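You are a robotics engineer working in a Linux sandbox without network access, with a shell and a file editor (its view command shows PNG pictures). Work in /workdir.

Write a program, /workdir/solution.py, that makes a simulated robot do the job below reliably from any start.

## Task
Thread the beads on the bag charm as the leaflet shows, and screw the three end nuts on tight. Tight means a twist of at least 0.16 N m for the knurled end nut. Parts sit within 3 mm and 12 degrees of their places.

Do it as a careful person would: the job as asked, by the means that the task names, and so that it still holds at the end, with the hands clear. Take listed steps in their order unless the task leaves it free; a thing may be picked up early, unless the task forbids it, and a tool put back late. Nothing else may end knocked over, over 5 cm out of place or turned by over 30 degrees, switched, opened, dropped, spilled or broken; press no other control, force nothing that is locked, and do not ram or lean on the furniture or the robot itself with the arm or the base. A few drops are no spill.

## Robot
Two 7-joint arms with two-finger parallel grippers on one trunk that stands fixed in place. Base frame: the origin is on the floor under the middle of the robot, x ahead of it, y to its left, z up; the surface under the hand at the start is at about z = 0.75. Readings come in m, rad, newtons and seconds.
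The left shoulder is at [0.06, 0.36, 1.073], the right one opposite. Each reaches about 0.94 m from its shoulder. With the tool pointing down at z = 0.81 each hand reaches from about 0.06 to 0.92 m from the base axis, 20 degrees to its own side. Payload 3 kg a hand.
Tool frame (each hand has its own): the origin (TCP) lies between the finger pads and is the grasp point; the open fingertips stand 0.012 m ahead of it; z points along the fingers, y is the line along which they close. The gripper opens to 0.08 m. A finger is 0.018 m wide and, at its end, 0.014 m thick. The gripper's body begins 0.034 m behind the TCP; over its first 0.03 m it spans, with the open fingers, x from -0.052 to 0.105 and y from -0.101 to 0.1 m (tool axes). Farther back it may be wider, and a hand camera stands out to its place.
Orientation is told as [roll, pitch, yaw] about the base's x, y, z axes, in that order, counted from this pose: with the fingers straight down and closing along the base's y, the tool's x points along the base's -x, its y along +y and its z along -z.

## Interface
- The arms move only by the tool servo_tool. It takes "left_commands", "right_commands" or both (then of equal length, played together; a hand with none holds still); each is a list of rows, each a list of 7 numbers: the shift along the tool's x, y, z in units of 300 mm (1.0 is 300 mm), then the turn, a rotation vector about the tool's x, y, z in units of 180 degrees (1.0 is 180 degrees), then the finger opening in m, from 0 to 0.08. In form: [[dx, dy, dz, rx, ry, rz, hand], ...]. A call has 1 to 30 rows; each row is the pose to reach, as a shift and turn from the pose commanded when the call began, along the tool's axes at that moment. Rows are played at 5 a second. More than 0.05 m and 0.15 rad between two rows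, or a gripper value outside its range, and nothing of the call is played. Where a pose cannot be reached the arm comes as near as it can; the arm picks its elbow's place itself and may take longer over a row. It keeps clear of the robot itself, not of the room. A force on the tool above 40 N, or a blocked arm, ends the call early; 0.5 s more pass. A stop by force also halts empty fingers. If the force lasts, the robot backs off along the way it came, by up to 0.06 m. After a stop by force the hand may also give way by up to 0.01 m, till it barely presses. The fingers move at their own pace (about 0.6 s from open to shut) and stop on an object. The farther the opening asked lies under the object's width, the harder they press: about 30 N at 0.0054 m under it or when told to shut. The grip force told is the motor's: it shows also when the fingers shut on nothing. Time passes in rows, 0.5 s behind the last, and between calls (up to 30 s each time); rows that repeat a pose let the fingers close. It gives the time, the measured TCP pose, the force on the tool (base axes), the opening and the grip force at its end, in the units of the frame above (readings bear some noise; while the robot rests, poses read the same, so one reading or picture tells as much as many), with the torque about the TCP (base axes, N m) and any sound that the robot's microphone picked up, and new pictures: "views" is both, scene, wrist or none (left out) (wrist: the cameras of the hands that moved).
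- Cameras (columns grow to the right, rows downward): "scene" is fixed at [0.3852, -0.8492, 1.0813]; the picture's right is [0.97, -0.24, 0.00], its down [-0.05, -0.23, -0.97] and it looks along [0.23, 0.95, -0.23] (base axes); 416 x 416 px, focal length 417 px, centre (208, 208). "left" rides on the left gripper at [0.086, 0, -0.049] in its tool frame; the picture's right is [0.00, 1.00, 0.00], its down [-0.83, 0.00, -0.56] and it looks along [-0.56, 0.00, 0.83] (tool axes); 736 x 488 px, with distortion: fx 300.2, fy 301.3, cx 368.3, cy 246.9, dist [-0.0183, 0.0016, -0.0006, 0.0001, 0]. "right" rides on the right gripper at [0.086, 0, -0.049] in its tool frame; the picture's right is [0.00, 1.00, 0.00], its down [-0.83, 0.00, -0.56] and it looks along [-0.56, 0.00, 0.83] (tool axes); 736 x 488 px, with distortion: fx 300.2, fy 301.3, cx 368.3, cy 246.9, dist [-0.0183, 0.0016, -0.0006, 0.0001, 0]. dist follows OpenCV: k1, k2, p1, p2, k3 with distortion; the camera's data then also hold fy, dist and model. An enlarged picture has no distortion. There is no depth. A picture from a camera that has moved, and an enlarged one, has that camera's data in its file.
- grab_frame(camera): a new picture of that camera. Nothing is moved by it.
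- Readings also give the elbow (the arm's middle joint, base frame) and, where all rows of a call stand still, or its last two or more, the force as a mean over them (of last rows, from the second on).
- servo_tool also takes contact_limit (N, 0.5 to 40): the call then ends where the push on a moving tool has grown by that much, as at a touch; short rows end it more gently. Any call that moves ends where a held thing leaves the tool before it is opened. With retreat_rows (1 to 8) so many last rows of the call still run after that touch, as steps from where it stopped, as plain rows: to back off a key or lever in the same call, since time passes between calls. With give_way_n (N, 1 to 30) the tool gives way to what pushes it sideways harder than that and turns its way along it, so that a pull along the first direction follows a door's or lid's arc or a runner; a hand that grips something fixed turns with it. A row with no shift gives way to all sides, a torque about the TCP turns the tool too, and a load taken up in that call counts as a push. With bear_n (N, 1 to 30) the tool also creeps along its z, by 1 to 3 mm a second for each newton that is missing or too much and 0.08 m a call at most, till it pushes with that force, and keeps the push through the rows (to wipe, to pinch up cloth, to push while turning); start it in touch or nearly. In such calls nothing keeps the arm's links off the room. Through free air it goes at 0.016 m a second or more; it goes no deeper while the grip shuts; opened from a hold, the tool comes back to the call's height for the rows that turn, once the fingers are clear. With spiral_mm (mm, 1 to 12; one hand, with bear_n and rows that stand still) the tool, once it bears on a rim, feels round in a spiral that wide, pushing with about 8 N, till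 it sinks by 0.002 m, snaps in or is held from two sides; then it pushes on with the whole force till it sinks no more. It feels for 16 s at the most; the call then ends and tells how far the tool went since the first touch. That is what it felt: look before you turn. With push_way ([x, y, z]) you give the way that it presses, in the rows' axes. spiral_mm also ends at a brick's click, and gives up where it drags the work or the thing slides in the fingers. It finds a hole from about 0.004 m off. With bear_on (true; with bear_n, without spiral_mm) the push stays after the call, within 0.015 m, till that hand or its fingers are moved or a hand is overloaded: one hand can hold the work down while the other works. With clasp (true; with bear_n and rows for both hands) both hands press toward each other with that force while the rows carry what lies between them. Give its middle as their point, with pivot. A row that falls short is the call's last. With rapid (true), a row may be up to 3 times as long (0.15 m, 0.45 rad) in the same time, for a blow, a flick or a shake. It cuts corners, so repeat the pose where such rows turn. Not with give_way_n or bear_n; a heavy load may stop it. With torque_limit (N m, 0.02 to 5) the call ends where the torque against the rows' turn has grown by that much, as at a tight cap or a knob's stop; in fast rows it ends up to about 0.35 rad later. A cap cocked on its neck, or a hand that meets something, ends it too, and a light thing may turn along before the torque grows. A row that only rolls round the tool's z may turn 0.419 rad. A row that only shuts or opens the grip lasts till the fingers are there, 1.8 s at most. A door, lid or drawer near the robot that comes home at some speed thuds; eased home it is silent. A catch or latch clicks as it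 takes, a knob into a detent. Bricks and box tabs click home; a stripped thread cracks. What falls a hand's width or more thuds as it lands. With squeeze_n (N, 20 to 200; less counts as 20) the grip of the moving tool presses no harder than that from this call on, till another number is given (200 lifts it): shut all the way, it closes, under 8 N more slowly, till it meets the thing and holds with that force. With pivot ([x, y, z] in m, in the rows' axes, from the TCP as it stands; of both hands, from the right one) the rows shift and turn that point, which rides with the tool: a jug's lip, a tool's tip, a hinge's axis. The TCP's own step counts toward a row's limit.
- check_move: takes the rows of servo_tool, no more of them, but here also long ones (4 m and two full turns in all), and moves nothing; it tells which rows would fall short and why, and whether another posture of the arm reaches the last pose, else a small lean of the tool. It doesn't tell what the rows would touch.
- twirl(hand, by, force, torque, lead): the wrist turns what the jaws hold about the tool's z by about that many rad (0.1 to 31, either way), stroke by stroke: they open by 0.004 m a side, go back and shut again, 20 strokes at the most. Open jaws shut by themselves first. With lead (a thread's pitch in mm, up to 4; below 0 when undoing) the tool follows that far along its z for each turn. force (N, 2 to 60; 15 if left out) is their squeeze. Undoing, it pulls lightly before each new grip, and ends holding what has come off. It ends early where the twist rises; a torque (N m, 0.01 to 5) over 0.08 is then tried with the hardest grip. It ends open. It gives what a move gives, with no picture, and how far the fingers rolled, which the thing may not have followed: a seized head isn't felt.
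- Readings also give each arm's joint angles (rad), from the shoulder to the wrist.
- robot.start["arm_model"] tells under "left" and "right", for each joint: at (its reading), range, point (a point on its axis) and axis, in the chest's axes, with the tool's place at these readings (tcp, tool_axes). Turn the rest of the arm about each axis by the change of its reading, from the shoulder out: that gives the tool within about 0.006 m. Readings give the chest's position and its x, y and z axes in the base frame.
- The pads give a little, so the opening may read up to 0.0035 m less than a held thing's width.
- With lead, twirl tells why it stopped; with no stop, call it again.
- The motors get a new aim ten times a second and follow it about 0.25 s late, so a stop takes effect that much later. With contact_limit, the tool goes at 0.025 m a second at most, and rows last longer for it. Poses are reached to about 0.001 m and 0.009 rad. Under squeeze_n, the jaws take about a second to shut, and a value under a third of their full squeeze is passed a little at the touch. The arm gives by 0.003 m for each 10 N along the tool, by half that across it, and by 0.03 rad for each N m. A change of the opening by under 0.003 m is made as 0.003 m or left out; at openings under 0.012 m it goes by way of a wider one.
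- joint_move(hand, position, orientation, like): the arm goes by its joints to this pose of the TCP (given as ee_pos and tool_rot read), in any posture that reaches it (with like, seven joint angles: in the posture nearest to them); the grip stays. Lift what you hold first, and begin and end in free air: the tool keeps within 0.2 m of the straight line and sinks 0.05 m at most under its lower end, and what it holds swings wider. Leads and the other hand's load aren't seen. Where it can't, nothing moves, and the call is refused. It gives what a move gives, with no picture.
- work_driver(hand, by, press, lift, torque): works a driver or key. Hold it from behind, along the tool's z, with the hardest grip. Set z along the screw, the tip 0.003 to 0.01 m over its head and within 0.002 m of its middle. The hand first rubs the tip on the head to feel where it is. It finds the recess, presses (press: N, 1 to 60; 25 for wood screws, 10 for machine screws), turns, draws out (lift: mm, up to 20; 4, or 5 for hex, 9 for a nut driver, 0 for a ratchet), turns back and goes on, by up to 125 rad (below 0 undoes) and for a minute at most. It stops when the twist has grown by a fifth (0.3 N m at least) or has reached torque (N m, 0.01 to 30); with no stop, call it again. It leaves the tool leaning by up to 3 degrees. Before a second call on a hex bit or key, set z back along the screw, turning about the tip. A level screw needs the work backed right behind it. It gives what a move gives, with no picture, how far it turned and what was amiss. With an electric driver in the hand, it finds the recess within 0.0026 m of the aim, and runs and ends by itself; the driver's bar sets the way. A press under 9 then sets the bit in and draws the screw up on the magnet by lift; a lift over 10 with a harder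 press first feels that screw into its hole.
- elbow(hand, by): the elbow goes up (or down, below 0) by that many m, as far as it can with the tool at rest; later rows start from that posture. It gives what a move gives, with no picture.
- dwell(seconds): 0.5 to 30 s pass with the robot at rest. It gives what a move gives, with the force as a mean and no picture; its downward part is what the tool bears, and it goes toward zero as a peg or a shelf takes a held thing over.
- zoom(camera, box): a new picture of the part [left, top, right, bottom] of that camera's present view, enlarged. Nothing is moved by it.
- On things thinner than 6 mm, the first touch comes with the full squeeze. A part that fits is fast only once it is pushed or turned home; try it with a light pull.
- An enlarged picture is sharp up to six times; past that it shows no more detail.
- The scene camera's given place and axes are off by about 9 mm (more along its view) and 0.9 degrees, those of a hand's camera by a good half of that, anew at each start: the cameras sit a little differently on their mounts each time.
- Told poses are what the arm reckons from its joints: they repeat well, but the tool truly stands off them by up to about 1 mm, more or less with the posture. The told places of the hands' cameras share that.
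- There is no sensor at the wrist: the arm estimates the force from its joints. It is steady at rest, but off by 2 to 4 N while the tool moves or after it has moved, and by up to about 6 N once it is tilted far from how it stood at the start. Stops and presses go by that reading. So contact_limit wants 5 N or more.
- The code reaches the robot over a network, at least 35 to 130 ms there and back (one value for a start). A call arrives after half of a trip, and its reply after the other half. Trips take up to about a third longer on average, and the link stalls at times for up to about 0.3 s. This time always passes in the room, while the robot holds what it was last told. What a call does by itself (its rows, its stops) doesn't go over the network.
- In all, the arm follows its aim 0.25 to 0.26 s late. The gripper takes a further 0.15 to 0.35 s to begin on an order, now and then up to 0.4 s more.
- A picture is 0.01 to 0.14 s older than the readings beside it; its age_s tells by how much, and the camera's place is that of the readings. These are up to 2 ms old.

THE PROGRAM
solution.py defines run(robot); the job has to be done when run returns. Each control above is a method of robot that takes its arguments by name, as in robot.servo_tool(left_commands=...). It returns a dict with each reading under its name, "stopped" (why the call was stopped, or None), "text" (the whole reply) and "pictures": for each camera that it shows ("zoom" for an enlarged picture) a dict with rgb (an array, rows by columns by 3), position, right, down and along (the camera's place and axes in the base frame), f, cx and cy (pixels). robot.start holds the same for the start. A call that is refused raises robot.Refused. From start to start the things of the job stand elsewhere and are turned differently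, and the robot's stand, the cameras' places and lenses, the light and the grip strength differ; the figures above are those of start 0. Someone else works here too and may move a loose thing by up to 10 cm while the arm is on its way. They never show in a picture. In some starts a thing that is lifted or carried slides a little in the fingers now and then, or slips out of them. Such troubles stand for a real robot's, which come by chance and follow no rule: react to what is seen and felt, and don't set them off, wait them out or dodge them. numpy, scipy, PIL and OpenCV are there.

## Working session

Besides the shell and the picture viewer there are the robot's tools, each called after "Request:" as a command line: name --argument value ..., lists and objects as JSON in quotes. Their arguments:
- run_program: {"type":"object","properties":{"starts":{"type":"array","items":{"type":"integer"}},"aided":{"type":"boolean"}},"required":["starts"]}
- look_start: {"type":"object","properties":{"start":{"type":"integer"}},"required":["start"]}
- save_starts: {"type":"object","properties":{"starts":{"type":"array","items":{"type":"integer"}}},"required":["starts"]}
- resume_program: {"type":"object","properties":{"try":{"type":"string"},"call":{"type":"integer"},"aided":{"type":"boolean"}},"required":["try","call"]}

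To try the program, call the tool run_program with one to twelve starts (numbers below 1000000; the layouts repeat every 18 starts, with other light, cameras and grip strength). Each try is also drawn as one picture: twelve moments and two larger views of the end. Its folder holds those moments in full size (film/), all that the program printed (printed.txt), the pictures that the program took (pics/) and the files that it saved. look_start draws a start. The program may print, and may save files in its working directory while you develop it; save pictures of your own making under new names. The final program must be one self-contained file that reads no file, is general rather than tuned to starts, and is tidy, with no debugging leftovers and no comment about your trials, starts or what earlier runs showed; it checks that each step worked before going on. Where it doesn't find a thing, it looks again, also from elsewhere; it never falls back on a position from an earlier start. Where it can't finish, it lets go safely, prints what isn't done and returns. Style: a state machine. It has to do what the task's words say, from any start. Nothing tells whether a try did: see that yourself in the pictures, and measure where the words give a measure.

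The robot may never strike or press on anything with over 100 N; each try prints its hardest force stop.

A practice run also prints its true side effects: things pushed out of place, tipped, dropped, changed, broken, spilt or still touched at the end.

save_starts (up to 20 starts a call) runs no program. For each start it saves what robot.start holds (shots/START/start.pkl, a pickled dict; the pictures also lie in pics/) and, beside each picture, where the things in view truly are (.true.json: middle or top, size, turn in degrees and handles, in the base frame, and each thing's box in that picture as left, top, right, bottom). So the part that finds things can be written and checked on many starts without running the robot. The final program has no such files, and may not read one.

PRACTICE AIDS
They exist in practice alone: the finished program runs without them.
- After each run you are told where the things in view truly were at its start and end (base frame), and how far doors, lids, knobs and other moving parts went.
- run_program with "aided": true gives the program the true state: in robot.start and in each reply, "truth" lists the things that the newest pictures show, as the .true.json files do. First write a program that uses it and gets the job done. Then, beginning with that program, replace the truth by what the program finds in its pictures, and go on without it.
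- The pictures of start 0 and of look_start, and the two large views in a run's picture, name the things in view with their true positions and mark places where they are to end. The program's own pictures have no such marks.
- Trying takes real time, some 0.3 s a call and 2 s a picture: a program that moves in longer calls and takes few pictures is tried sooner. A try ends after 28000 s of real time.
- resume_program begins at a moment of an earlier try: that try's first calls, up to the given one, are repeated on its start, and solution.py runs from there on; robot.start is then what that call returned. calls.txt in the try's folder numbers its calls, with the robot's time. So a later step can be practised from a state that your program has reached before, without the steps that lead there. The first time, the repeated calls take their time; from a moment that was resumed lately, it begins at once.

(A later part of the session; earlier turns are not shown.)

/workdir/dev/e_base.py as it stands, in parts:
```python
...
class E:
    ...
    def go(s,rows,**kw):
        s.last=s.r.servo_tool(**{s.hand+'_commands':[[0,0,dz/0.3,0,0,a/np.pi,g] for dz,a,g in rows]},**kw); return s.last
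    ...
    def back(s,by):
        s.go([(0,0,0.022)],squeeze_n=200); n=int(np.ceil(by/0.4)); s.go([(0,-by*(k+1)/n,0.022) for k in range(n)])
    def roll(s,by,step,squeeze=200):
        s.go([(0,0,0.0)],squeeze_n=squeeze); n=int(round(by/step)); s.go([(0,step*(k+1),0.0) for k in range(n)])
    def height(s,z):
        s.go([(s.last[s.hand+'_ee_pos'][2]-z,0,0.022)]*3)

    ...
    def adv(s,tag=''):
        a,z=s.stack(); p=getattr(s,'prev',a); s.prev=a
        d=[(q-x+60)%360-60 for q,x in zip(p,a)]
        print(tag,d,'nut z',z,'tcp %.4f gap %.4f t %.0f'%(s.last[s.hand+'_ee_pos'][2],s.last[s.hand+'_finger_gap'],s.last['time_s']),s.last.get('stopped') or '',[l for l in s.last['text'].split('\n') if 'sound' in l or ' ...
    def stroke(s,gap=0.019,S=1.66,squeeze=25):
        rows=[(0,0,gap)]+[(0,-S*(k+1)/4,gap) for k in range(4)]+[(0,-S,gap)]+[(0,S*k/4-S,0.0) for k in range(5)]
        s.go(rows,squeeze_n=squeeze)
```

```bash
cd /workdir && sed -n 480,900p dev/sol.py
```

```text
            pixels = round(view.pixels(blur, guess))
            scores.append(view.support(YELLOW, pixels, tips[:, None] + points[bare], tangents[bare]).mean(axis=1))
        return np.mean(scores, axis=0) - 0.01 * ((tips[:, 2] - guess[2]) / MM) ** 2

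    tips = guess + grid(span(reach, MM / 2), span(reach, MM / 2), span(MM * (len(views) - 1), MM / 2))
    best = tips[support(tips, 0.3 * MM).argmax()]
    return climb(lambda tip: support(tip[None], 0.1 * MM)[0], best, [0.2 * MM] * 3)


def find_on_pin(view, kind, tip, heights):
    """The part of this kind that a picture shows on a pin, with its centre at one of the heights."""
    sideways = unit(np.cross(view.sight(tip), UP))
    centres = tip * LEVEL + grid(span(3 * MM, MM / 2), heights) @ np.array([sideways, UP])
    scores = part_support([view], OUTLINE, 0.2 * MM, SHAPES[kind], centres, UP)
    return Part((kind,), centres[scores.argmax()], UP, scores.max())


def find_in_hand(view, arm):
    """The held part as a picture shows it, in the tool's frame. Its distance from the camera is not seen."""
    at, axes = arm.measured()
    part = arm.held.out_of(at, axes)
    slide = np.cross(view.sight(part.centre), axes[:, 1])
    centres = part.centre + grid(span(7 * MM, MM / 4), span(MM, MM / 2)) @ np.array([slide, axes[:, 1]])
    fits = []
    for tilt in span(30 * DEG, 5 * DEG):
        axis = turn(tilt * axes[:, 1]) @ part.axis
        scores = part_support([view], OUTLINE, 0.2 * MM, part.shape, centres, axis) - 0.2 * abs(tilt)
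        fits.append(part._replace(centre=centres[scores.argmax()], axis=axis, score=scores.max()))
    return max(fits, key=lambda fit: fit.score).into(at, axes)


# ---------------------------------------------------------------- the arms

def finger_points(gap):
    """Points on the two fingers, in the tool's frame."""
    x, y, z, side = grid((-1, 0, 1), (0, 0.5, 1), (12, 9, 6, 3, 0, -5, -11, -18, -26), (-1, 1)).T
    wide, thick = np.interp(z, (-26, 0), (10.5, 8.7)), np.interp(z, (-26, -5), (25.5, 14.3))
    return MM * np.stack([x * wide, side * (gap / 2 / MM + y * thick), z], axis=1)


# Spheres (x, y, z, radius) that cover the gripper's body, its camera and the wrist, in the tool's frame.
HAND_SPHERES = MM * np.vstack([
    grid((-21, 0, 21), span(102, 12.75), [-34], [3]), grid((-32, 32), span(102, 12.75), (-55, -95), [3]),
    grid((-52, -40), (-16, 0, 16), (-45, -82), [3]),
    *[grid([x], (-13, 0, 13), [z], [3]) for x, z in ((93, -48), (110, -69), (91, -82), (75, -62))],
    [(45, 0, -87, 10), (57, 0, -82, 10), (68, 0, -76, 10), (0, 0, -135, 52), (0, 0, -205, 60)]])


class Arm:
    """One arm with its gripper and camera."""

    def __init__(self, robot, name, side):
        self.robot, self.name, self.side = robot, name, side
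        self.reading = robot.start
        chest_axes = np.array(robot.start['chest axes'])
        self.shoulder = np.array(robot.start['chest position']) + np.array([0.06, 0.36 * side, 0]) @ chest_axes
        self.home = Pose(np.array([0.40, 0.36 * side, 1.04]), 0.0, 0.0)
        self.pose, self.aim = self.home, None
        self.gap = min(self.opening, 0.08)
        self.held = None
        self.start_afresh()
        picture = robot.start['pictures'][name]
        self.size = np.array(picture['rgb'].shape[1::-1])
        self.correction = np.zeros(3), np.eye(3)
        self.mount = self.in_tool(self.view_of(picture))

    # -- readings

    @property
    def opening(self):
        return self.reading[self.name + '_finger_gap']

    @property
    def empty(self):
        return self.held is None or self.opening < 7 * MM

    def measured(self):
        spin = Rotation.from_euler('xyz', self.reading[self.name + '_tool_rot']).as_matrix()
        return np.array(self.reading[self.name + '_ee_pos']), spin * [-1, 1, -1]

    def start_afresh(self):
        """Take the measured pose for the one that the arm has been told."""
        at, axes = self.aim = self.measured()
        yaw = self.pose.yaw + wrapped(np.arctan2(-axes[0, 1], axes[1, 1]) - self.pose.yaw)
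        self.pose = Pose(at, yaw, np.arctan2(axes[:, 2] @ heading(yaw), -axes[2, 2]))

    def holds(self, kind, askew=False):
        """Whether the opening fits such a part, gripped squarely by its sides or any other way."""
        shape = SHAPES[kind]
        least, most = (shape.half - MM / 2, shape.radius + 1.5 * MM) if askew else (shape.radius, shape.radius)
        return 2 * least - 2.4 * MM < self.opening < 2 * most + 0.3 * MM

    # -- reach

    def azimuth(self, point):
        return np.arctan2(point[1] - self.shoulder[1], point[0] - self.shoulder[0])

    def twist(self, pose):
        """The wrist's roll; it is positive where the camera swings out to the arm's own side."""
        return -self.side * (pose.yaw - self.azimuth(pose.at))

    def wrist(self, pose):
        axis = pose.axes[:, 2]
        flange = pose.at - 0.207 * axis
        out = flange - self.shoulder
        return flange - 0.088 * unit(out - (out @ axis) * axis)

    def stretch(self, pose):
        return np.linalg.norm(self.wrist(pose) - self.shoulder)

    def strain(self, pose):
        """A cost for taking this pose; it is infinite where the arm cannot."""
        stretch, twist = self.stretch(pose), self.twist(pose)
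        if stretch > MOST_REACH or not -1.65 < twist < 3.3:
            return np.inf
        return 250 * max(0.0, stretch - 0.703) + 0.2 * abs(twist - 0.5)

    # -- motion

    def play(self, rows, goal, **limits):
        """Play rows (shift, turn, opening) that end at the goal pose. Tells whether they were cut short."""
        rows = [[float(value) for value in (*shift / 0.3, *spin / np.pi, gap)] for shift, spin, gap in rows]
        self.reading = self.robot.servo_tool(**{self.name + '_commands': rows}, **limits)
        self.pose, self.gap = goal, rows[-1][-1]
        if self.reading['stopped']:
            self.start_afresh()
            return True
        # The joints stick a little, so only a share of a small miss is put down to the aim.
        at, axes = self.measured()
        miss, tilt = at - goal.at, rotation_vector(axes @ goal.axes.T)
        self.aim = (at - 0.75 * np.clip(miss, -0.6 * MM, 0.6 * MM),
                    turn(-0.75 * np.clip(tilt, -0.007, 0.007)) @ axes)
        return False

    def follow(self, poses, **limits):
        """Go through the poses, one a row. Tells whether the arm was stopped."""
        for first in range(0, len(poses), 18):
            some = poses[first:first + 18]
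            at, axes = self.aim
            rows = [((pose.at - at) @ axes, rotation_vector(axes.T @ pose.axes), self.gap) for pose in some]
            shift, spin, gap = rows[0]
            count = int(max(np.linalg.norm(shift) / 0.048, np.linalg.norm(spin) / 0.145)) + 1
            lead_in = [(shift * k / count, spin * k / count, gap) for k in range(1, count)]
            if self.play(lead_in + rows, some[-1], **limits):
                return True
        return False

    def move(self, *goals, step=45 * MM):
        """Go straight from goal to goal through free air and come to rest at the last."""
        for _ in range(3):
            poses = [pose for a, b in zip((self.pose, *goals), goals) for pose in a.toward(b, step)]
            if self.follow(poses + poses[-1:]):
                raise Setback(f"the {self.name} arm was stopped: {self.reading['stopped']}")
            at, axes = self.measured()
            goals = goals[-1:]
            if (np.linalg.norm(at - self.pose.at) < 1.8 * MM
                    and np.linalg.norm(rotation_vector(axes.T @ self.pose.axes)) < 0.025):
                return
        raise Setback(f'the {self.name} arm falls short of its aim')

    def lower(self, height, step=1.5 * MM):
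        """Go straight down to a height or till something is touched. Tells how much of the way is left."""
        goal = self.pose.at_height(height)
        stopped = self.follow(self.pose.toward(goal, step), contact_limit=7)
        reached = goal.at_height(self.measured()[0][2])
        if stopped or reached.at[2] > height + MM:
            # A touch too light for a stop shows as a miss, and the arm is then still told the goal.
            self.pose, self.aim = reached, ((reached if stopped else goal).at, goal.axes)
        return reached.at[2] - height

    def rise(self, by):
        self.move(self.pose.shifted(by * UP), step=20 * MM)

    def raise_elbow(self):
        """Bring the elbow back up if it has swung aside, where it could meet a wall or the table."""
        way = unit(self.wrist(self.pose) - self.shoulder)
        out = np.array(self.reading[self.name + '_elbow']) - self.shoulder
        if abs(unit(out - (out @ way) * way) @ unit(np.cross(way, UP))) > np.sin(12 * DEG):
            self.reading = self.robot.elbow(hand=self.name, by=0.3)
            self.start_afresh()

    def set_fingers(self, gap, squeeze=SQUEEZE):
        aim, still = self.aim, np.zeros(3)
        self.play([(still, still, gap)], self.pose, squeeze_n=squeeze)
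        self.aim = aim

    def stroke(self, goal, gap):
        """Open, swing back by a stroke, grip again and roll clockwise by a stroke, to end at the goal."""
        at, axes = self.aim
        still, shift = np.zeros(3), (goal.at - at) @ axes
        back = goal.yaw + STROKE - self.pose.yaw
        count = int(np.ceil(abs(back) / 0.418))
        rows = [(still, still, gap)] + [(still, -back * UP * (k + 1) / count, gap) for k in range(count)]
        rows += [(shift, -back * UP, gap)] + [(shift, (STROKE * k / 4 - back) * UP, 0.0) for k in range(5)]
        if self.play(rows, goal, squeeze_n=SQUEEZE):
            raise Setback(f"the {self.name} arm was stopped: {self.reading['stopped']}")

    def tighten(self, torque):
        """Turn what is between the fingers a little. Tells whether it resisted with that torque."""
        self.reading = self.robot.twirl(hand=self.name, by=1.2, force=60, torque=torque)
        self.gap = self.opening
        self.start_afresh()
        return 'torque asked for' in (self.reading['stopped'] or '')

    # -- camera

    def view_of(self, picture):
        told = Rotation.from_matrix(np.array([picture[way] for way in ('right', 'down', 'along')]).T).as_matrix()
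        shift, spin = self.correction
        return View(picture, np.array(picture['position']) + told @ shift, told @ spin)

    def in_tool(self, view):
        at, axes = self.measured()
        view.eye, view.axes = (view.eye - at) @ axes, axes.T @ view.axes
        return view

    def zoom(self, middle, width):
        half = self.size * width / self.size[0] / 2
        middle = np.clip(middle, half, self.size - half)
        box = [int(value) for value in (*(middle - half), *(middle + half))]
        return self.view_of(self.robot.zoom(camera=self.name, box=box)['pictures']['zoom'])

    def look_at(self, point, enlargement):
        at, axes = self.measured()
        return self.zoom(self.mount.project((point - at) @ axes), self.size[0] / enlargement)

    def eye(self, pose):
        return pose.at + pose.axes @ self.mount.eye

    def calibrate(self):
        """Find how the camera really sits, from where it sees the finger pads. Tells whether that worked."""
        self.correction = np.zeros(3), np.eye(3)
        views, gaps = [], []
        for gap in (60 * MM, 25 * MM):
            self.set_fingers(gap)
            views.append(self.in_tool(self.zoom(self.size * [0.5, 1], 400)))
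            gaps.append(self.opening)
        shift, spin, score = fit_pads(views, gaps)
        told = views[0]
        self.mount.eye, self.mount.axes = (told.eye - shift) @ spin, spin.T @ told.axes
        self.correction = (self.mount.eye - told.eye) @ told.axes, told.axes.T @ self.mount.axes
        return score > 0.6


# ---------------------------------------------------------------- what stands where

class Scene:
    """The board with the charm in its fixture, the leaflet behind it and the loose parts."""

    def __init__(self, board, leaflet):
        self.board, self.leaflet = board, leaflet
        self.parts = []

    @property
    def yaw(self):
        return self.board[2]

    @property
    def axes(self):
        return turn(self.yaw * UP)

    def shift(self, by):
        """Correct the places that were found from afar by what a close look has shown."""
        self.board, self.leaflet = self.board + by, self.leaflet + np.r_[by, 0]

    def to_base(self, points):
        return self.board * LEVEL + np.asarray(points) @ self.axes.T

    def to_board(self, points):
        return (points - self.board * LEVEL) @ self.axes

    def tip(self, pin):
        return self.to_base([PIN_SET_BACK, PIN_SPACING * pin, PIN_TOPS[pin]])

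    def ground(self, step):
        """Points on the board and on the table round it."""
        points = grid(span(0.27, step), span(0.42, step), [TABLE_TOP])
        points[np.all(np.abs(points[:, :2]) < BOARD_HALF, axis=1), 2] = BOARD_TOP
        return self.to_base(points)

    def block(self, middle, half, top, rounding=0.0):
        return Box(self.to_base([*middle, top - 0.5]), np.array([*half, 0.5]), self.axes, rounding)

    def plate(self):
        return self.block((PIN_SET_BACK, 0), PLATE_HALF + MM / 2, PLATE_TOP)

    def surface(self, part):
        """The height of what a part rests on."""
        if self.plate().distance(part.centre * LEVEL + BOARD_TOP * UP) < 0:
            return PLATE_TOP
        well_inside = np.all(np.abs(self.to_board(part.centre)[:2]) < BOARD_HALF - 5 * MM)
        return BOARD_TOP if well_inside or part.bottom > (TABLE_TOP + BOARD_TOP) / 2 else TABLE_TOP

    def uprights(self):
        """The fixture's tower, the pins with all that goes on them, and the leaflet."""
        x, y, yaw, lean = self.leaflet
        axes = turn(yaw * UP) @ turn([0, lean, 0])
        half = np.array([0.1, LEAFLET_HALF_WIDTH, LEAFLET_HEIGHT / 2])
        return [self.block((PIN_SET_BACK, 0), (0.015, 0.057), BAR_TOP + 2 * MM, 2 * MM),
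                *[self.block((PIN_SET_BACK, PIN_SPACING * pin), (0, 0), top - 3 * MM, 11 * MM)
                  for pin, top in PIN_TOPS.items()],
                Box(np.array([x, y, TABLE_TOP]) + axes @ (half * [1, 0, 1]), half, axes, 6 * MM)]

    def hides(self, point, eye, margin):
        ray = point + np.linspace(0, 1, 100)[:, None] * (eye - point)
        return any(box.distance(ray).min() < margin for box in self.uprights())

    def obstacles(self, spared=None):
        """All that a hand may meet, but for the part that it goes for."""
        board = self.block((0, 0), BOARD_HALF, BOARD_TOP)
        if spared is not None and self.surface(spared) == TABLE_TOP:
            # A part that lies so close to the board shows best where its edge is.
            local = self.to_board(spared.centre)[:2]
            beyond = np.abs(local) - BOARD_HALF
            edge = beyond.argmax()
            outward = np.sign(local[edge]) * self.axes[:, edge]
            space = beyond[edge] - spared.shape.extent(spared.axis, -outward)
            board = board._replace(centre=board.centre + (space - np.clip(space - 2 * MM, 0, None)) * outward)
        others = [Box(part.centre, np.zeros(3), np.eye(3), 11 * MM) for part in self.parts if part is not spared]
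        return [self.block((0, 0), (1, 1), TABLE_TOP), board, self.plate(), *self.uprights(), *others]

    def trespass(self, pose):
        """How far the hand reaches out, low down, over the table to the sides, where other things stand."""
        points = self.to_board(pose.at + HAND_SPHERES[:, :3] @ pose.axes.T)
        return max(0.0, np.minimum(np.abs(points[:, 1]) - 0.38, TABLE_TOP + 0.1 - points[:, 2]).max())


def clearance(obstacles, arm, pose, gap, floor=0.0):
    """The least room round the hand. The surface at height floor does not count against the fingers."""
    fingers = pose.at + finger_points(gap) @ pose.axes.T
    body = np.vstack([pose.at + HAND_SPHERES[:, :3] @ pose.axes.T, arm.wrist(pose)])
    radii = np.r_[HAND_SPHERES[:, 3], 0.065]
    near = [box for box in obstacles if box.distance(pose.at) < 0.33]
    return min([1.0] + [(box.distance(body) - radii).min() for box in near]
               + [box.distance(fingers).min() for box in near if box.top > floor + MM])


# ---------------------------------------------------------------- planning

Grasp = namedtuple('Grasp', 'arm pose direct')


def cheapest(options, further_cost):
    """The best of the options (cost, plan), where each plan bears a further cost that is slow to reckon."""
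    best, lowest = None, np.inf
    for cost, plan in sorted(options, key=lambda option: option[0]):
        if cost >= lowest:
            break
        cost += further_cost(plan)
        if cost < lowest:
            best, lowest = plan, cost
    return best


def crowding(scene, obstacles, arm, pose, gap, floor=0.0):
    """A cost for the want of room round the hand; it is infinite where it would touch."""
    room = clearance(obstacles, arm, pose, gap, floor)
    if room < 0.8 * MM:
        return np.inf
    return 3 * max(0.0, 4 - room / MM) + 300 * scene.trespass(pose)


def yaws_for(arm, point, first, step):
    """The yaws, a step apart, to which the wrist can turn."""
    return [yaw for yaw in first + span(2 * np.pi, step) if -1.65 < arm.twist(Pose(point, yaw, 0.0)) < 3.3]


def open_gap(kind):
    return 2 * SHAPES[kind].radius + FINGER_PLAY


def finger_drop(lean):
    """How far the fingers' lowest corner lies under the TCP."""
    return FINGERTIP * np.cos(lean) + PAD_HALF * abs(np.sin(lean))


def release_lean(held):
    """The lean at which to set a held part down, and the quarter turns from upright that it then has left."""
    upright_at = np.arctan2(-held.axis[0], -held.axis[2])
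    alike = 1 if held.kind == 'nut' else 2
    for quarters in (0, 1, -1, 2):
        wanted = wrapped(alike * (upright_at + quarters * np.pi / 2)) / alike
        lean = np.clip(wanted, *LOW_LEANS)
        if abs(lean - wanted) < 21 * DEG:
            break
    return lean, abs(quarters)


def pin_poses(scene, arm, step):
    """The pose over a pin's tip, with the fingers turned away from the next pin, and two poses beside it."""
    twist = np.pi / 2 + STROKE / 2 if step.kind == 'nut' and arm.side < 0 else 50 * DEG
    over = Pose(scene.tip(step.pin) + 24 * MM * UP, scene.yaw - arm.side * twist, 0.0)
    beside = [over.shifted(over.axes @ (MM * np.array([0, way * 38, -25]))) for way in (1, -1)]
    return over, sorted(beside, key=arm.stretch)


def serves(scene, arm, step):
    over, beside = pin_poses(scene, arm, step)
    return max(arm.stretch(over), arm.stretch(beside[0])) < 0.706


def plan_grasp(scene, arms, part, step, failed):
    """The best way to take a part. It is direct if the part can go straight to its pin from there."""
    gap, floor = open_gap(part.kind), scene.surface(part)
    height = 3 * MM if part.kind == 'nut' else 1.3 * MM
    first = np.arctan2(part.axis[1], part.axis[0]) if part.lying else scene.yaw
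    options = []
    for arm in arms:
        at_hand = np.linalg.norm(arm.pose.at - part.centre) < 0.15
        serving = serves(scene, arm, step)
        for yaw, lean in itertools.product(yaws_for(arm, part.centre, first, 15 * DEG), np.arange(-45, 41, 5) * DEG):
            centred = Pose(part.centre, yaw, lean).at_height(part.bottom + height + finger_drop(lean))
            held = part.into(centred.at, centred.axes)
            # An askew grip only serves to move a lying part to where there is room for a square one.
            turns = 4 + abs(np.sin(2 * (yaw - first))) if held.askew else release_lean(held)[1]
            cost = arm.strain(centred) + 2 * abs(lean) + 10 * turns
            cost += 0.5 * abs(yaw - arm.pose.yaw) if at_hand else 1
            cost += 6 * sum(old.arm is arm and abs(old.pose.yaw - yaw) + abs(old.pose.lean - lean) < 0.2
                            for old in failed)
            for shift in span(6 * MM, MM) if cost < np.inf else ():
                pose = centred.shifted(shift * heading(yaw))
```

```bash
cd /workdir && sed -n 900,1350p dev/sol.py
```

```text
                pose = centred.shifted(shift * heading(yaw))
                x, _, z = (part.centre - pose.at) @ pose.axes
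                depth = min(PAD_HALF - abs(x), FINGERTIP - z)
                direct = serving and part.axis[2] > 0.95 and abs(lean) < DEG and abs(x) < MM / 2
                if depth > 2.2 * MM:
                    shallow = 3 * max(0.0, 4 - depth / MM) + 0.05 * abs(x) / MM
                    options.append((cost + shallow + (0 if direct else 10), Grasp(arm, pose, direct)))
    obstacles = scene.obstacles(part)
    sag = (floor - part.bottom) * UP
    return cheapest(options, lambda plan: crowding(scene, obstacles, plan.arm, plan.pose.shifted(sag), gap, floor))


def plan_views(scene, arms, part, grasp, swing):
    """An arm and two poses from which it sees a part closely, if possible a swing away from the grasp's yaw."""
    options = []
    for arm in arms:
        for yaw, lean in itertools.product(yaws_for(arm, part.centre, scene.yaw, 15 * DEG),
                                           np.array([0, -15, 15, -30]) * DEG):
            aimed = Pose(part.centre, yaw, lean)
            poses = [aimed.shifted(-aimed.axes @ (MM * np.array([28, way * 20, 68]))) for way in (1, -1)]
            cost = max(arm.strain(pose) for pose in poses) + 4 * abs(lean + 0.05)
            if grasp:
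                cost += abs(abs(yaw - grasp.pose.yaw) - swing) if arm is grasp.arm else 5
            options.append((cost, (arm, poses)))
    obstacles = scene.obstacles()

    def further_cost(plan):
        arm, poses = plan
        if any(scene.hides(part.centre, arm.eye(pose), 7 * MM) or clearance(obstacles, arm, pose, 30 * MM) < 5 * MM
               for pose in poses):
            return np.inf
        return 300 * max(scene.trespass(pose) for pose in poses)

    return cheapest(options, further_cost)


def plan_set_down(scene, arms, arm, step):
    """A pose that sets the held part on a free spot of the board, handy for its next grasp."""
    lean, quarters = release_lean(arm.held)
    takers = [other for other in arms if serves(scene, other, step)]
    obstacles = scene.obstacles()
    options = []
    for spot in scene.to_base(grid(span(0.1, 0.025), span(0.25, 0.025), [BOARD_TOP])):
        room = min(box.distance(spot + 7 * MM * UP) for box in obstacles if box.top > BOARD_TOP + MM)
        far = min([np.linalg.norm(spot - taker.shoulder) for taker in ([arm] if quarters else takers)], default=0)
        cost = (200 * max(0.0, 0.05 - room) + 100 * max(0.0, far - (0.66 if quarters else 0.8))
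                + 4 * np.linalg.norm(spot - arm.pose.at))
        for yaw in yaws_for(arm, spot, scene.yaw, 30 * DEG) if room > 22 * MM else ():
            pose = Pose(spot, yaw, lean)
            part = arm.held.out_of(pose.at, pose.axes)
            pose = pose.shifted(max(spot[2] - part.bottom, finger_drop(lean)) * UP - (part.centre - spot) * LEVEL)
            options.append((cost + arm.strain(pose) + 0.3 * abs(yaw - arm.pose.yaw), pose))

    def further_cost(pose):
        # A part that is left lying is taken again with the hand leaning the other way.
        poses = [pose] + [pose._replace(lean=LOW_LEANS[0]).shifted(3 * MM * UP)] * bool(quarters)
        return sum(crowding(scene, obstacles, arm, one, open_gap(arm.held.kind), BOARD_TOP) for one in poses)

    return cheapest(options, further_cost)


# ---------------------------------------------------------------- the job

class Job:
    """The state machine. Each state is a method that returns the next state, or None at the end."""

    MOST_SETBACKS, MOST_SEARCHES, MOST_GRASPS = 10, 8, 14

    # Where the left hand stands (x, y, z, lean); the right hand mirrors it.
    CALIBRATION_POSES = ((0.36, 0.30, 0.95, -30 * DEG), (0.34, 0.24, 0.90, -38 * DEG), (0.40, 0.44, 1.0, -35 * DEG))
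    SURVEY_POSES = ((0.56, 0.18, 1.08, 0.0), (0.50, 0.26, 1.14, 0.0), (0.60, 0.16, 1.14, -8 * DEG))
    # The same, counted from the middle of the board.
    LOOKOUTS = ((-0.06, 0.17, 1.06, -10 * DEG), (-0.01, 0.07, 1.03, -15 * DEG), (-0.12, 0.27, 1.02, -5 * DEG))
    TILES = grid((195, 541), (129, 285))

    def __init__(self, robot):
        self.robot = robot
        self.arms = [Arm(robot, 'left', 1), Arm(robot, 'right', -1)]
        self.scene = self.part = None
        self.todo, self.unfinished = list(STEPS), []
        self.mirages = []
        self.surveys = 0
        self.begin_step()

    def begin_step(self):
        self.setbacks = self.searches = self.grasps = self.strokes = self.tightenings = 0
        self.tip, self.tight = None, False
        self.failed = []

    @property
    def step(self):
        return self.todo[0]

    def run(self):
        state = self.calibrate
        while state:
            try:
                state = state()
            except (Setback, self.robot.Refused) as trouble:
                print(f'Setback: {trouble}')
                self.setbacks += 1
                state = self.recover if self.setbacks <= self.MOST_SETBACKS else self.give_up

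    # -- getting about

    def travel(self, arm, goal):
        """Go to a pose in free air, by the lowest way that is clear."""
        if np.linalg.norm(goal.at - arm.pose.at) > 0.1:
            arm.raise_elbow()
        obstacles = self.scene.obstacles() if self.scene else []
        gap = max(arm.gap, arm.opening)

        def room(pose):
            return clearance(obstacles, arm, pose, gap)

        wanted = min(12 * MM, room(arm.pose) - MM, room(goal) - MM)
        routes = [[end.at_height(height) for end in (arm.pose, goal) if end.at[2] < height] + [goal]
                  for height in (0.0, 0.86, 0.92, 0.98, 1.05)]
        if np.linalg.norm(goal.at - arm.pose.at) > 0.1:
            routes = routes[1:]
        for route in routes:
            if all(room(pose) > wanted for a, b in zip([arm.pose] + route, route) for pose in a.toward(b, 20 * MM)):
                break
        arm.move(*route)

    def park(self, arm):
        if not arm.pose.near(arm.home):
            self.travel(arm, arm.home)

    def use(self, arm):
        """Work with this arm, the other being out of the way."""
        self.arm = arm
        for other in self.arms:
            if other is not arm:
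                self.park(other)

    def let_go(self):
        self.arm.set_fingers(np.clip(self.arm.opening + FINGER_PLAY + MM, 15 * MM, 0.08))
        self.arm.held = None

    # -- finding things

    def calibrate(self):
        for arm in self.arms:
            for x, y, z, lean in self.CALIBRATION_POSES:
                self.travel(arm, Pose(np.array([x, y * arm.side, z]), 0.0, lean))
                if arm.calibrate():
                    break
            else:
                raise Setback(f'the {arm.name} camera does not show the finger pads')
        return self.survey

    def survey(self):
        x, y, z, lean = self.SURVEY_POSES[self.surveys % len(self.SURVEY_POSES)]
        self.surveys += 1
        views = []
        for arm in self.arms:
            self.use(arm)
            arm.gap = 0.08
            self.travel(arm, Pose(np.array([x, y * arm.side, z]), 0.0, lean))
            views.append(arm.zoom(arm.size / 2, arm.size[0]))
        board, score = find_board(views)
        if score < 0.3:
            raise Setback('the work board is not seen')
        leaflet, score = find_leaflet(views, board)
        if score < 0.45:
            raise Setback('the leaflet is not seen')
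        self.scene = Scene(board, leaflet)
        return self.locate

    def locate(self):
        self.use(min(self.arms, key=lambda arm: arm.stretch(pin_poses(self.scene, arm, self.step)[0])))
        self.arm.gap = 15 * MM
        self.reach_over_tip()
        return self.search

    def reach_over_tip(self):
        """Measure the tip of this step's pin from two sides and end with the hand over it."""
        arm, scene, pin = self.arm, self.scene, self.step.pin
        guess = scene.tip(pin)
        over, beside = pin_poses(scene, arm, self.step)
        for pose in beside:
            self.travel(arm, pose)
            first = arm.look_at(guess, 5)
            tip, score = find_tip([first], guess, 14 * MM)
            if score > 0.45:
                self.tip = tip if arm.held else None
                arm.move(over.shifted((tip - guess) * LEVEL))
                tip, score = find_tip([first, arm.look_at(tip, 6)], tip * LEVEL + guess[2] * UP, 3 * MM)
            if score > 0.45:
                scene.shift((tip - guess) * LEVEL)
                return tip
        raise Setback(f'the tip of the {PIN_NAMES[pin]} pin is not seen')

    def search(self):
        if self.searches >= self.MOST_SEARCHES:
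            print(f'No {self.step.kind} part that can be taken was found.')
            return self.give_up
        scene = self.scene
        x, y, z, lean = self.LOOKOUTS[self.searches % len(self.LOOKOUTS)]
        self.searches += 1
        views = []
        for arm in sorted(self.arms, key=lambda arm: arm is not self.arm):
            self.use(arm)
            lookout = Pose(scene.to_base([x, y * arm.side, z]), scene.yaw, lean)
            while arm.stretch(lookout) > 0.68:
                lookout = lookout.shifted(0.01 * unit(arm.shoulder - lookout.at))
            arm.gap = 0.08
            self.travel(arm, lookout)
            views += [arm.zoom(middle, 390) for middle in self.TILES]
        scene.parts = []
        for part in sorted((part for view in views for part in spot_parts(view, scene)), key=lambda p: -p.score):
            if all(np.linalg.norm((part.centre - other.centre) * LEVEL) > 16 * MM for other in scene.parts):
                scene.parts.append(part)
        return self.choose

    def letdowns(self, part):
        """How often nothing could be taken where this part seems to be."""
        return sum(np.linalg.norm(part.centre - mirage) < 15 * MM for mirage in self.mirages)

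    def choose(self):
        pin, kind = self.step

        def doubt(part):
            return (2 * self.letdowns(part) + part.kinds.index(kind) + 8 * max(0.0, 0.6 - part.score)
                    + np.linalg.norm(part.centre - self.scene.to_base([0, 0.15 * pin, BOARD_TOP])))

        likely = [part for part in self.scene.parts if kind in part.kinds and self.letdowns(part) <= self.searches]
        if not likely:
            return self.search
        self.part = min(likely, key=doubt)
        return self.inspect

    def inspect(self):
        scene, guess = self.scene, self.part
        grasp = plan_grasp(scene, self.arms, guess, self.step, self.failed)
        plan = plan_views(scene, self.arms, guess, grasp, swing=0.7 * (self.letdowns(guess) % 4))
        if plan is None:
            self.mirages.append(guess.centre)
            return self.choose
        arm, poses = plan
        self.use(arm)
        arm.gap = 30 * MM
        views = []
        for pose in poses:
            self.travel(arm, pose)
            views.append(arm.look_at(guess.centre, 4.5))
        part = measure_part(views, guess)
        if part.score < 0.56 or part.bottom < scene.surface(part) - 6 * MM:
            self.mirages.append(guess.centre)
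            return self.search
        self.part = part
        scene.parts = [other for other in scene.parts
                       if other is not guess and np.linalg.norm(other.centre - part.centre) > 13 * MM] + [part]
        return self.pick if part.kind == self.step.kind else self.choose

    # -- handling a part

    def pick(self):
        scene, part = self.scene, self.part
        if self.grasps >= self.MOST_GRASPS:
            return self.give_up
        self.grasps += 1
        grasp = plan_grasp(scene, self.arms, part, self.step, self.failed)
        if grasp is None:
            self.mirages.append(part.centre)
            return self.choose
        arm, pose, direct = grasp
        self.failed.append(grasp)
        self.use(arm)
        arm.gap = open_gap(part.kind)
        self.travel(arm, pose.shifted(25 * MM * UP))
        arm.lower(pose.at[2] + 4 * MM, step=4 * MM)
        if arm.pose.at[2] > pose.at[2] + 5 * MM or arm.lower(pose.at[2]) > 2 * MM:
            raise Setback('the fingers came down on something')
        arm.set_fingers(0.0)
        held = part.into(*arm.measured())
        if not arm.holds(held.kind, held.askew):
            self.mirages.append(part.centre)
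            raise Setback(f'the fingers did not close on the {part.kind} part')
        arm.held = held._replace(centre=held.centre * [1, 0, 1])
        scene.parts = [other for other in scene.parts if other is not part]
        arm.rise(25 * MM)
        self.check_grip()
        self.failed.pop()
        return self.align if direct else self.set_down

    def check_grip(self):
        held = self.arm.held
        if not self.arm.holds(held.kind, held.askew):
            raise Setback(f'the {held.kind} part has slipped')

    def set_down(self):
        arm, self.tip = self.arm, None
        pose = plan_set_down(self.scene, self.arms, arm, self.step)
        if pose is None:
            raise Setback('there is no free spot on the board')
        self.travel(arm, pose.shifted(20 * MM * UP))
        if arm.empty:
            raise Setback(f'the {arm.held.kind} part has slipped out')
        arm.lower(pose.at[2] + 8 * MM, step=4 * MM)
        arm.lower(pose.at[2] - MM / 2)
        part = arm.held.out_of(*arm.measured())
        self.let_go()
        arm.rise(25 * MM)
        self.part = part._replace(centre=part.centre * LEVEL + (BOARD_TOP + part.shape.half) * UP)
        self.scene.parts.append(self.part)
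        return self.inspect

    def align(self):
        arm = self.arm
        self.tip = self.reach_over_tip()
        self.check_grip()
        seen = find_in_hand(arm.look_at(arm.held.out_of(*arm.measured()).centre, 6), arm)
        if np.linalg.norm(seen.centre - arm.held.centre) > 2.5 * MM or seen.axis @ arm.held.axis < np.cos(22 * DEG):
            raise Setback(f'the {seen.kind} part has slid in the fingers')
        return self.seat if self.step.kind == 'nut' else self.thread

    def feel_for_pin(self, centre_height, slack):
        """Lower the held part over the tip till its centre is at that height, give or take the slack."""
        arm = self.arm
        axes = arm.pose.axes
        offset = axes @ arm.held.centre
        for shift in FEELING_SHIFTS:
            above = self.tip + shift * axes[:, 0] + (arm.held.shape.half + 3 * MM) * UP - offset
            arm.move(arm.pose._replace(at=above), step=5 * MM)
            left = arm.lower(centre_height - offset[2])
            self.check_grip()
            if left < slack:
                return left
            arm.move(arm.pose.at_height(above[2]), step=5 * MM)
        raise Setback(f'the {arm.held.kind} part does not go onto the pin')

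    def thread(self):
        arm = self.arm
        self.feel_for_pin(self.tip[2] - arm.held.shape.half - 2 * MM, arm.held.shape.half)
        self.let_go()
        return self.confirm

    def screwing_pose(self):
        """The pose in which a stroke on the nut ends."""
        return Pose(self.tip + 8.5 * MM * UP, self.scene.yaw - self.arm.side * np.pi / 2 - STROKE / 2, 0.0)

    def seat(self):
        arm = self.arm
        if self.feel_for_pin(self.tip[2] + THREAD_LENGTH - 3 * MM, 7.2 * MM) < MM / 2:
            raise Setback('the nut does not meet the pin')
        # The thread takes hold at once: from here on the hand must open before it rises.
        arm.held = None
        start = arm.pose.shifted(-MM / 2 * UP)
        arm.follow([start] + start.toward(start._replace(yaw=self.screwing_pose().yaw)))
        self.strokes = int(2 * np.pi * THREAD_LENGTH / THREAD_PITCH / STROKE)
        return self.screw

    def screw(self):
        arm = self.arm
        while self.strokes:
            self.strokes -= 1
            arm.stroke(self.screwing_pose(), NUT_GAP)
            if not arm.holds('nut'):
                raise Setback('the nut is not between the fingers')
        return self.tighten

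    def tighten(self):
        arm, pose = self.arm, self.screwing_pose()
        if self.tightenings >= len(TORQUES):
            print(f'The nut on the {PIN_NAMES[self.step.pin]} pin does not come tight.')
            self.unfinished.append(self.step)
            self.come_free()
            return self.advance
        arm.set_fingers(open_gap('nut'), FULL_SQUEEZE)
        pose = pose._replace(yaw=pose.yaw + 0.9 * STROKE)
        arm.move(pose.at_height(arm.pose.at[2]), pose, step=8 * MM)
        self.tightenings += 1
        self.tight = arm.tighten(TORQUES[self.tightenings - 1])
        self.strokes = max(self.strokes, 4)
        return self.confirm if self.tight else self.screw

    def confirm(self):
        arm, (pin, kind) = self.arm, self.step
        below = sum(2 * SHAPES[step.kind].half for step in STEPS[:-len(self.todo)] if step.pin == pin)
        place = self.tip + (BAR_TOP + below + SHAPES[kind].half - PIN_TOPS[pin]) * UP
        above = arm.pose._replace(at=self.tip + 40 * MM * UP)
        arm.move(arm.pose.at_height(above.at[2]), step=20 * MM)
        others = [above._replace(yaw=self.scene.yaw - arm.side * twist * DEG) for twist in (20, 60, 0)]
        for pose in [above] + others:
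            if not pose.near(arm.pose):
                arm.move(pose)
            heights = place[2] + span(5 * MM, MM / 2) + (2 * MM if kind == 'nut' else 0)
            if find_on_pin(arm.look_at(place, 4.5), kind, self.tip, heights).score > 0.36:
                break
        else:
            self.tip = None
            raise Setback(f'the {kind} part is not on the {PIN_NAMES[pin]} pin')
        return self.tighten if kind == 'nut' and not self.tight else self.advance

    def advance(self):
        self.todo.pop(0)
        self.begin_step()
        return self.choose if self.todo else self.finish

    # -- endings and trouble

    def come_free(self):
        """End up in free air with an empty hand."""
        arm = self.arm
        if arm.empty:
            self.let_go()
        if arm.pose.at[2] < 0.9:
            arm.rise(25 * MM)
        if arm.held is not None:
            self.set_down()

    def recover(self):
        self.come_free()
        if self.tip is not None:
            return self.confirm
        if not self.surveys:
            return self.calibrate
        return self.survey if self.scene is None or self.setbacks % 3 == 0 else self.search

    def finish(self):
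        for arm in self.arms:
            self.attempt(lambda: self.park(arm))
        undone = [f'{kind} on the {PIN_NAMES[pin]} pin' for pin, kind in self.unfinished + self.todo]
        print('Not done: ' + ', '.join(undone) if undone else 'All beads are threaded and the end nuts are tight.')

    def give_up(self):
        for _ in range(3):
            if self.attempt(self.come_free):
                break
        else:
            self.attempt(self.let_go)
        return self.finish

    def attempt(self, action):
        """Do something without letting a setback end the job. Tells whether it went well."""
        try:
            action()
        except (Setback, self.robot.Refused) as trouble:
            print(f'Setback: {trouble}')
            return False
        return True


def run(robot):
    Job(robot).run()
```

```bash
cd /workdir && sed -n 528,575p runs/026_start115/calls.txt | cut -c1-260; cat runs/028_start115/exp.txt; cat runs/027_start115/exp.txt; cat solution.py | tail -30
```

```text
528 1149.9 s servo_tool
529 1152.5 s servo_tool
530 1152.6 s zoom
531 1154.3 s servo_tool
532 1154.4 s zoom
533 1154.8 s zoom
534 1156.4 s servo_tool
535 1158.9 s servo_tool
536 1162.3 s servo_tool
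537 1166.1 s servo_tool
538 1170.1 s servo_tool
539 1174.0 s servo_tool
540 1177.8 s servo_tool
541 1181.9 s servo_tool
542 1186.1 s servo_tool
543 1190.1 s servo_tool
544 1194.0 s servo_tool
545 1197.6 s servo_tool
546 1201.8 s servo_tool
547 1205.8 s servo_tool
548 1209.9 s servo_tool
549 1213.7 s servo_tool
550 1217.7 s servo_tool
551 1221.7 s servo_tool
552 1225.5 s servo_tool
553 1229.5 s servo_tool
554 1234.0 s servo_tool
555 1238.0 s servo_tool
556 1242.5 s servo_tool
557 1246.7 s servo_tool
558 1250.7 s servo_tool
559 1254.8 s servo_tool
560 1256.4 s servo_tool
561 1260.2 s servo_tool
562 1268.6 s twirl
563 1272.6 s servo_tool
564 1276.4 s servo_tool
565 1280.4 s servo_tool
566 1284.4 s servo_tool
567 1285.6 s servo_tool
568 1289.4 s servo_tool
569 1297.8 s twirl
570 1301.4 s servo_tool
571 1305.5 s servo_tool
572 1309.7 s servo_tool
573 1313.7 s servo_tool
574 1314.9 s servo_tool
575 1318.7 s servo_tool
start (92.0, 0.869) z 0.8780 gap 0.0232 grip 0.0 t 1621 
fast 25 (92.0, 0.869) z 0.8781 gap 0.0139 grip 20.8 t 1626 
fast 25 (92.0, 0.869) z 0.8781 gap 0.0143 grip 21.3 t 1631 
fast full (91.0, 0.869) z 0.8782 gap 0.0143 grip 21.1 t 1636 
fast full (91.0, 0.869) z 0.8782 gap 0.0143 grip 20.8 t 1642 
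fast full (91.0, 0.869) z 0.8783 gap 0.0139 grip 21.7 t 1647 
0.1 full (90.0, 0.869) z 0.8784 gap 0.0139 grip 21.4 t 1654 
0.1 full (90.0, 0.869) z 0.8781 gap 0.0139 grip 21.2 t 1661 
0.1 full (89.0, 0.869) z 0.8790 gap 0.0139 grip 20.7 t 1668 
0.04 full (88.0, 0.869) z 0.8784 gap 0.0139 grip 21.1 t 1678 
0.04 full (87.0, 0.869) z 0.8782 gap 0.0139 grip 21.2 t 1689 
0.04 full (86.0, 0.869) z 0.8781 gap 0.0139 grip 21.4 t 1699 
0.04 full (85.0, 0.869) z 0.8762 gap 0.0139 grip 21.2 t 1711 
0.04 full (84.0, 0.869) z 0.8770 gap 0.0136 grip 21.1 t 1722 
0.04 full (44.0, 0.869) z 0.8735 gap 0.0152 grip 20.8 t 1734 
0.04 full (-9.0, 0.869) z 0.8745 gap 0.0136 grip 20.9 t 1746 
0.04 full (-50.0, 0.869) z 0.8723 gap 0.0152 grip 20.8 t 1758 
0.04 full (-93.0, 0.869) z 0.8716 gap 0.0152 grip 21.4 t 1770 
0.04 full (-93.0, 0.869) z 0.8812 gap 0.0136 grip 20.7 t 1782 
0.04 full (-93.0, 0.869) z 0.8812 gap 0.0136 grip 20.9 t 1795 
0.04 full (-93.0, 0.869) z 0.8831 gap 0.0136 grip 21.1 t 1807 
0.04 full (-93.0, 0.869) z 0.8834 gap 0.0136 grip 21.0 t 1819 
        s.hand=min(('left','right'),key=lambda h:st[h+'_ee_pos'][2]); s.at=np.array(st[s.hand+'_ee_pos']); s.last=st; s.out=open('exp.txt','w')
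    def go(s,rows,**kw):
        s.last=s.r.servo_tool(**{s.hand+'_commands':[[0,0,dz/0.3,0,0,a/np.pi,g] for dz,a,g in rows]},**kw); return s.last
    def angle(s):
        t=[t for t in s.r.grab_frame(camera='scene').get('truth',[])+s.r.grab_frame(camera=s.hand).get('truth',[]) if 'nut' in t['name']]
        t=min(t,key=lambda t:np.linalg.norm(np.array(t['centre'][:2])-s.at[:2]))
        return [v for k,v in t.items() if 'turn' in k or 'yaw' in k][0], t['centre'][2]
    def say(s,*a):
        print(*a,s.angle(),'z %.4f gap %.4f grip %.1f t %.0f'%(s.last[s.hand+'_ee_pos'][2],s.last[s.hand+'_finger_gap'],s.last[s.hand+'_grip_force'],s.last['time_s']),s.last.get('stopped') or '',file=s.out,flush=True)
    def back(s,by):
        s.go([(0,0,0.022)],squeeze_n=200); n=int(np.ceil(by/0.4)); s.go([(0,-by*(k+1)/n,0.022) for k in range(n)])
    def roll(s,by,step,squeeze=200):
        s.go([(0,0,0.0)],squeeze_n=squeeze); n=int(round(by/step)); s.go([(0,step*(k+1),0.0) for k in range(n)])
    def height(s,z):
        s.go([(s.last[s.hand+'_ee_pos'][2]-z,0,0.022)]*3)
def run(robot):
    e=E(robot); e.say('start')
    for k in range(2):
        e.back(1.2); e.roll(1.2,0.4,25); e.say('fast 25')
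    for k in range(3):
        e.back(1.2); e.roll(1.2,0.4); e.say('fast full')
    for k in range(3):
        e.back(1.2); e.roll(1.2,0.1); e.say('0.1 full')
    for k in range(3):
        e.back(1.2); e.roll(1.2,0.04); e.say('0.04 full')
    for z in (0.876,0.874,0.872,0.881,0.883):
        for k in range(2):
            e.back(1.2); e.height(z); e.roll(1.2,0.04); e.say('0.04 full')
    e.back(0.4)
    print(open('exp.txt').read())cat: runs/027_start115/exp.txt: No such file or directory
```

```bash
cd /workdir && cat dev/e_base.py - > solution.py <<'EOF'

def run(robot):
    e=E(robot); e.adv('start')
    e.go([(0,0,0.019)],squeeze_n=25)
    e.go([(e.last[e.hand+'_ee_pos'][2]-0.878,0,0.019)]*3)
    for k in range(30):
        e.stroke(); e.adv('stroke %d'%k)
    for k in range(2):
        e.back(1.2); e.roll(1.2,0.1); e.adv('full')
    for z in (0.8765,0.8755):
        for k in range(3):
            e.back(1.2); e.height(z); e.roll(1.2,0.1); e.adv('full')
    for k in range(14):
        e.back(1.2); e.height(0.874); e.roll(1.2,0.1); e.adv('full')
    e.back(0.4)
    print(open('exp.txt').read())
EOF
```

```text
(no output)
```

Request:
resume_program --try "026_start115" --call 536 --aided true

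```text
start 115: the program ran to its end; ended at 1466 s after 195 calls; force stops 0; side effects: none; picture: runs/029_start115/film.png
truly, at the start (base frame, m): barrel bead middle [0.741, 0.251, 0.767], turned 121.0 degrees; barrel bead middle [0.854, 0.002, 0.768], turned 94.0 degrees; barrel bead middle [0.606, 0.331, 0.757], turned -89.0 degrees; barrel bead middle [0.761, -0.112, 0.768], turned 133.0 degrees; barrel bead middle [0.751, 0.347, 0.767], turned -24.0 degrees; barrel bead middle [0.837, -0.037, 0.769], turned 80.0 degrees; barrel bead middle [0.703, 0.448, 0.757], turned 171.0 degrees; barrel bead middle [0.864, -0.085, 0.767], turned -81.0 degrees; barrel bead middle [0.889, 0.358, 0.756], turned -91.0 degrees; barrel bead middle [0.622, -0.053, 0.769], turned 81.0 degrees; knurled end nut middle [0.656, 0.271, 0.769], turned 38.0 degrees; knurled end nut middle [0.645, 0.145, 0.769], turned 123.0 degrees; knurled end nut middle [0.663, 0.078, 0.769], turned -136.0 degrees; charm bar middle [0.76, 0.15, 0.817], turned -90.0 degrees; charm work board middle [0.75, 0.15, 0.779], turned -90.0 degrees
truly, at the end (base frame, m): barrel bead middle [0.759, 0.15, 0.827], turned -24.0 degrees; barrel bead middle [0.759, 0.15, 0.816], turned 66.0 degrees; barrel bead middle [0.759, 0.115, 0.84], turned -150.0 degrees; barrel bead middle [0.759, 0.115, 0.827], turned 150.0 degrees; barrel bead middle [0.76, 0.185, 0.815], turned -71.0 degrees; barrel bead middle [0.759, 0.15, 0.84], turned 21.0 degrees; barrel bead middle [0.76, 0.185, 0.84], turned 1.0 degrees; barrel bead middle [0.759, 0.116, 0.815], turned -79.0 degrees; barrel bead middle [0.76, 0.185, 0.827], turned -177.0 degrees; barrel bead middle [0.759, 0.15, 0.855], turned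 85.0 degrees; knurled end nut middle [0.76, 0.185, 0.854], turned 29.0 degrees; knurled end nut middle [0.76, 0.15, 0.869], turned -171.0 degrees; knurled end nut middle [0.76, 0.115, 0.854], turned -168.0 degrees; charm bar middle [0.76, 0.15, 0.817], turned -90.0 degrees; charm work board middle [0.75, 0.15, 0.779], turned -90.0 degrees; bag charm leaflet middle [1.016, 0.06, 0.883], turned -92.0 degrees
tcp 0.8782 gap 0.0136 t 1230  []
stroke 16 [90, -1, -1, 0, -1] nut z 0.87 tcp 0.8777 gap 0.0136 t 1234  []
stroke 17 [90, 1, 0, 0, 0] nut z 0.87 tcp 0.8774 gap 0.0136 t 1238  []
stroke 18 [90, -2, 0, 0, 0] nut z 0.87 tcp 0.8776 gap 0.0136 t 1242  []
stroke 19 [90, 1, 0, 0, 0] nut z 0.869 tcp 0.8776 gap 0.0136 t 1246  []
stroke 20 [90, -1, 0, 0, 0] nut z 0.869 tcp 0.8780 gap 0.0136 t 1250  []
stroke 21 [90, 0, 0, -1, 0] nut z 0.869 tcp 0.8777 gap 0.0136 t 1254  []
stroke 22 [80, 1, 0, 1, 0] nut z 0.869 tcp 0.8778 gap 0.0139 t 1258  []
stroke 23 [1, 0, 0, 0, 0] nut z 0.869 tcp 0.8783 gap 0.0139 t 1262  []
stroke 24 [0, 0, 0, 0, 0] nut z 0.869 tcp 0.8781 gap 0.0139 t 1266  []
stroke 25 [0, 0, 0, 0, 0] nut z 0.869 tcp 0.8785 gap 0.0139 t 1270  []
stroke 26 [1, 1, 1, 0, 0] nut z 0.869 tcp 0.8784 gap 0.0139 t 1274  []
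stroke 27 [0, 0, 0, 0, 0] nut z 0.869 tcp 0.8784 gap 0.0139 t 1279  []
stroke 28 [0, 0, 0, 0, 0] nut z 0.869 tcp 0.8783 gap 0.0139 t 1283  []
stroke 29 [1, 0, 0, 0, 0] nut z 0.869 tcp 0.8785 gap 0.0139 t 1287  []
full [0, 1, 0, 0, 1] nut z 0.869 tcp 0.8781 gap 0.0136 t 1294  []
full [1, 0, 0, 0, 0] nut z 0.869 tcp 0.8779 gap 0.0136 t 1300  []
full [0, 0, 1, 1, 0] nut z 0.869 tcp 0.8773 gap 0.0136 t 1308  []
full [1, 1, 0, 0, 0] nut z 0.869 tcp 0.8772 gap 0.0136 t 1316  []
full [0, 0, 0, 0, 0] nut z 0.869 tcp 0.8760 gap 0.0136 t 1324  []
full [1, 0, 0, 0, 0] nut z 0.869 tcp 0.8764 gap 0.0136 t 1332  []
full [0, 1, 0, 0, 0] nut z 0.869 tcp 0.8751 gap 0.0136 t 1340  []
full [0, 0, 0, 0, 0] nut z 0.869 tcp 0.8751 gap 0.0136 t 1349  []
full [49, 44, 41, 21, 0] nut z 0.869 tcp 0.8745 gap 0.0136 t 1357  []
full [67, 4, 5, 4, 2] nut z 0.869 tcp 0.8745 gap 0.0143 t 1365  []
full [65, 2, 1, 1, 0] nut z 0.869 tcp 0.8743 gap 0.0136 t 1373  []
full [45, 2, 1, 2, 1] nut z 0.869 tcp 0.8742 gap 0.0136 t 1381  []
full [46, 2, 3, 2, 0] nut z 0.868 tcp 0.8741 gap 0.0136 t 1389  []
full [12, 1, 0, 1, 0] nut z 0.868 tcp 0.8742 gap 0.0139 t 1397  []
full [0, 0, 1, 1, 0] nut z 0.868 tcp 0.8743 gap 0.0139 t 1405  []
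full [0, 2, 1, 1, 0] nut z 0.868 tcp 0.8741 gap 0.0139 t 1413  []
full [0, 1, 1, 1, 0] nut z 0.868 tcp 0.8741 gap 0.0139 t 1421  []
full [0, -1, 0, 0, 0] nut z 0.868 tcp 0.8740 gap 0.0139 t 1429  []
full [0, 0, 0, 0, 0] nut z 0.868 tcp 0.8741 gap 0.0139 t 1438  []
full [0, 0, 0, 0, 0] nut z 0.868 tcp 0.8742 gap 0.0139 t 1446  []
full [0, 0, 0, 0, 0] nut z 0.868 tcp 0.8741 gap 0.0139 t 1454  []
full [0, 0, 0, 0, 0] nut z 0.869 tcp 0.8747 gap 0.0139 t 1464  []
```

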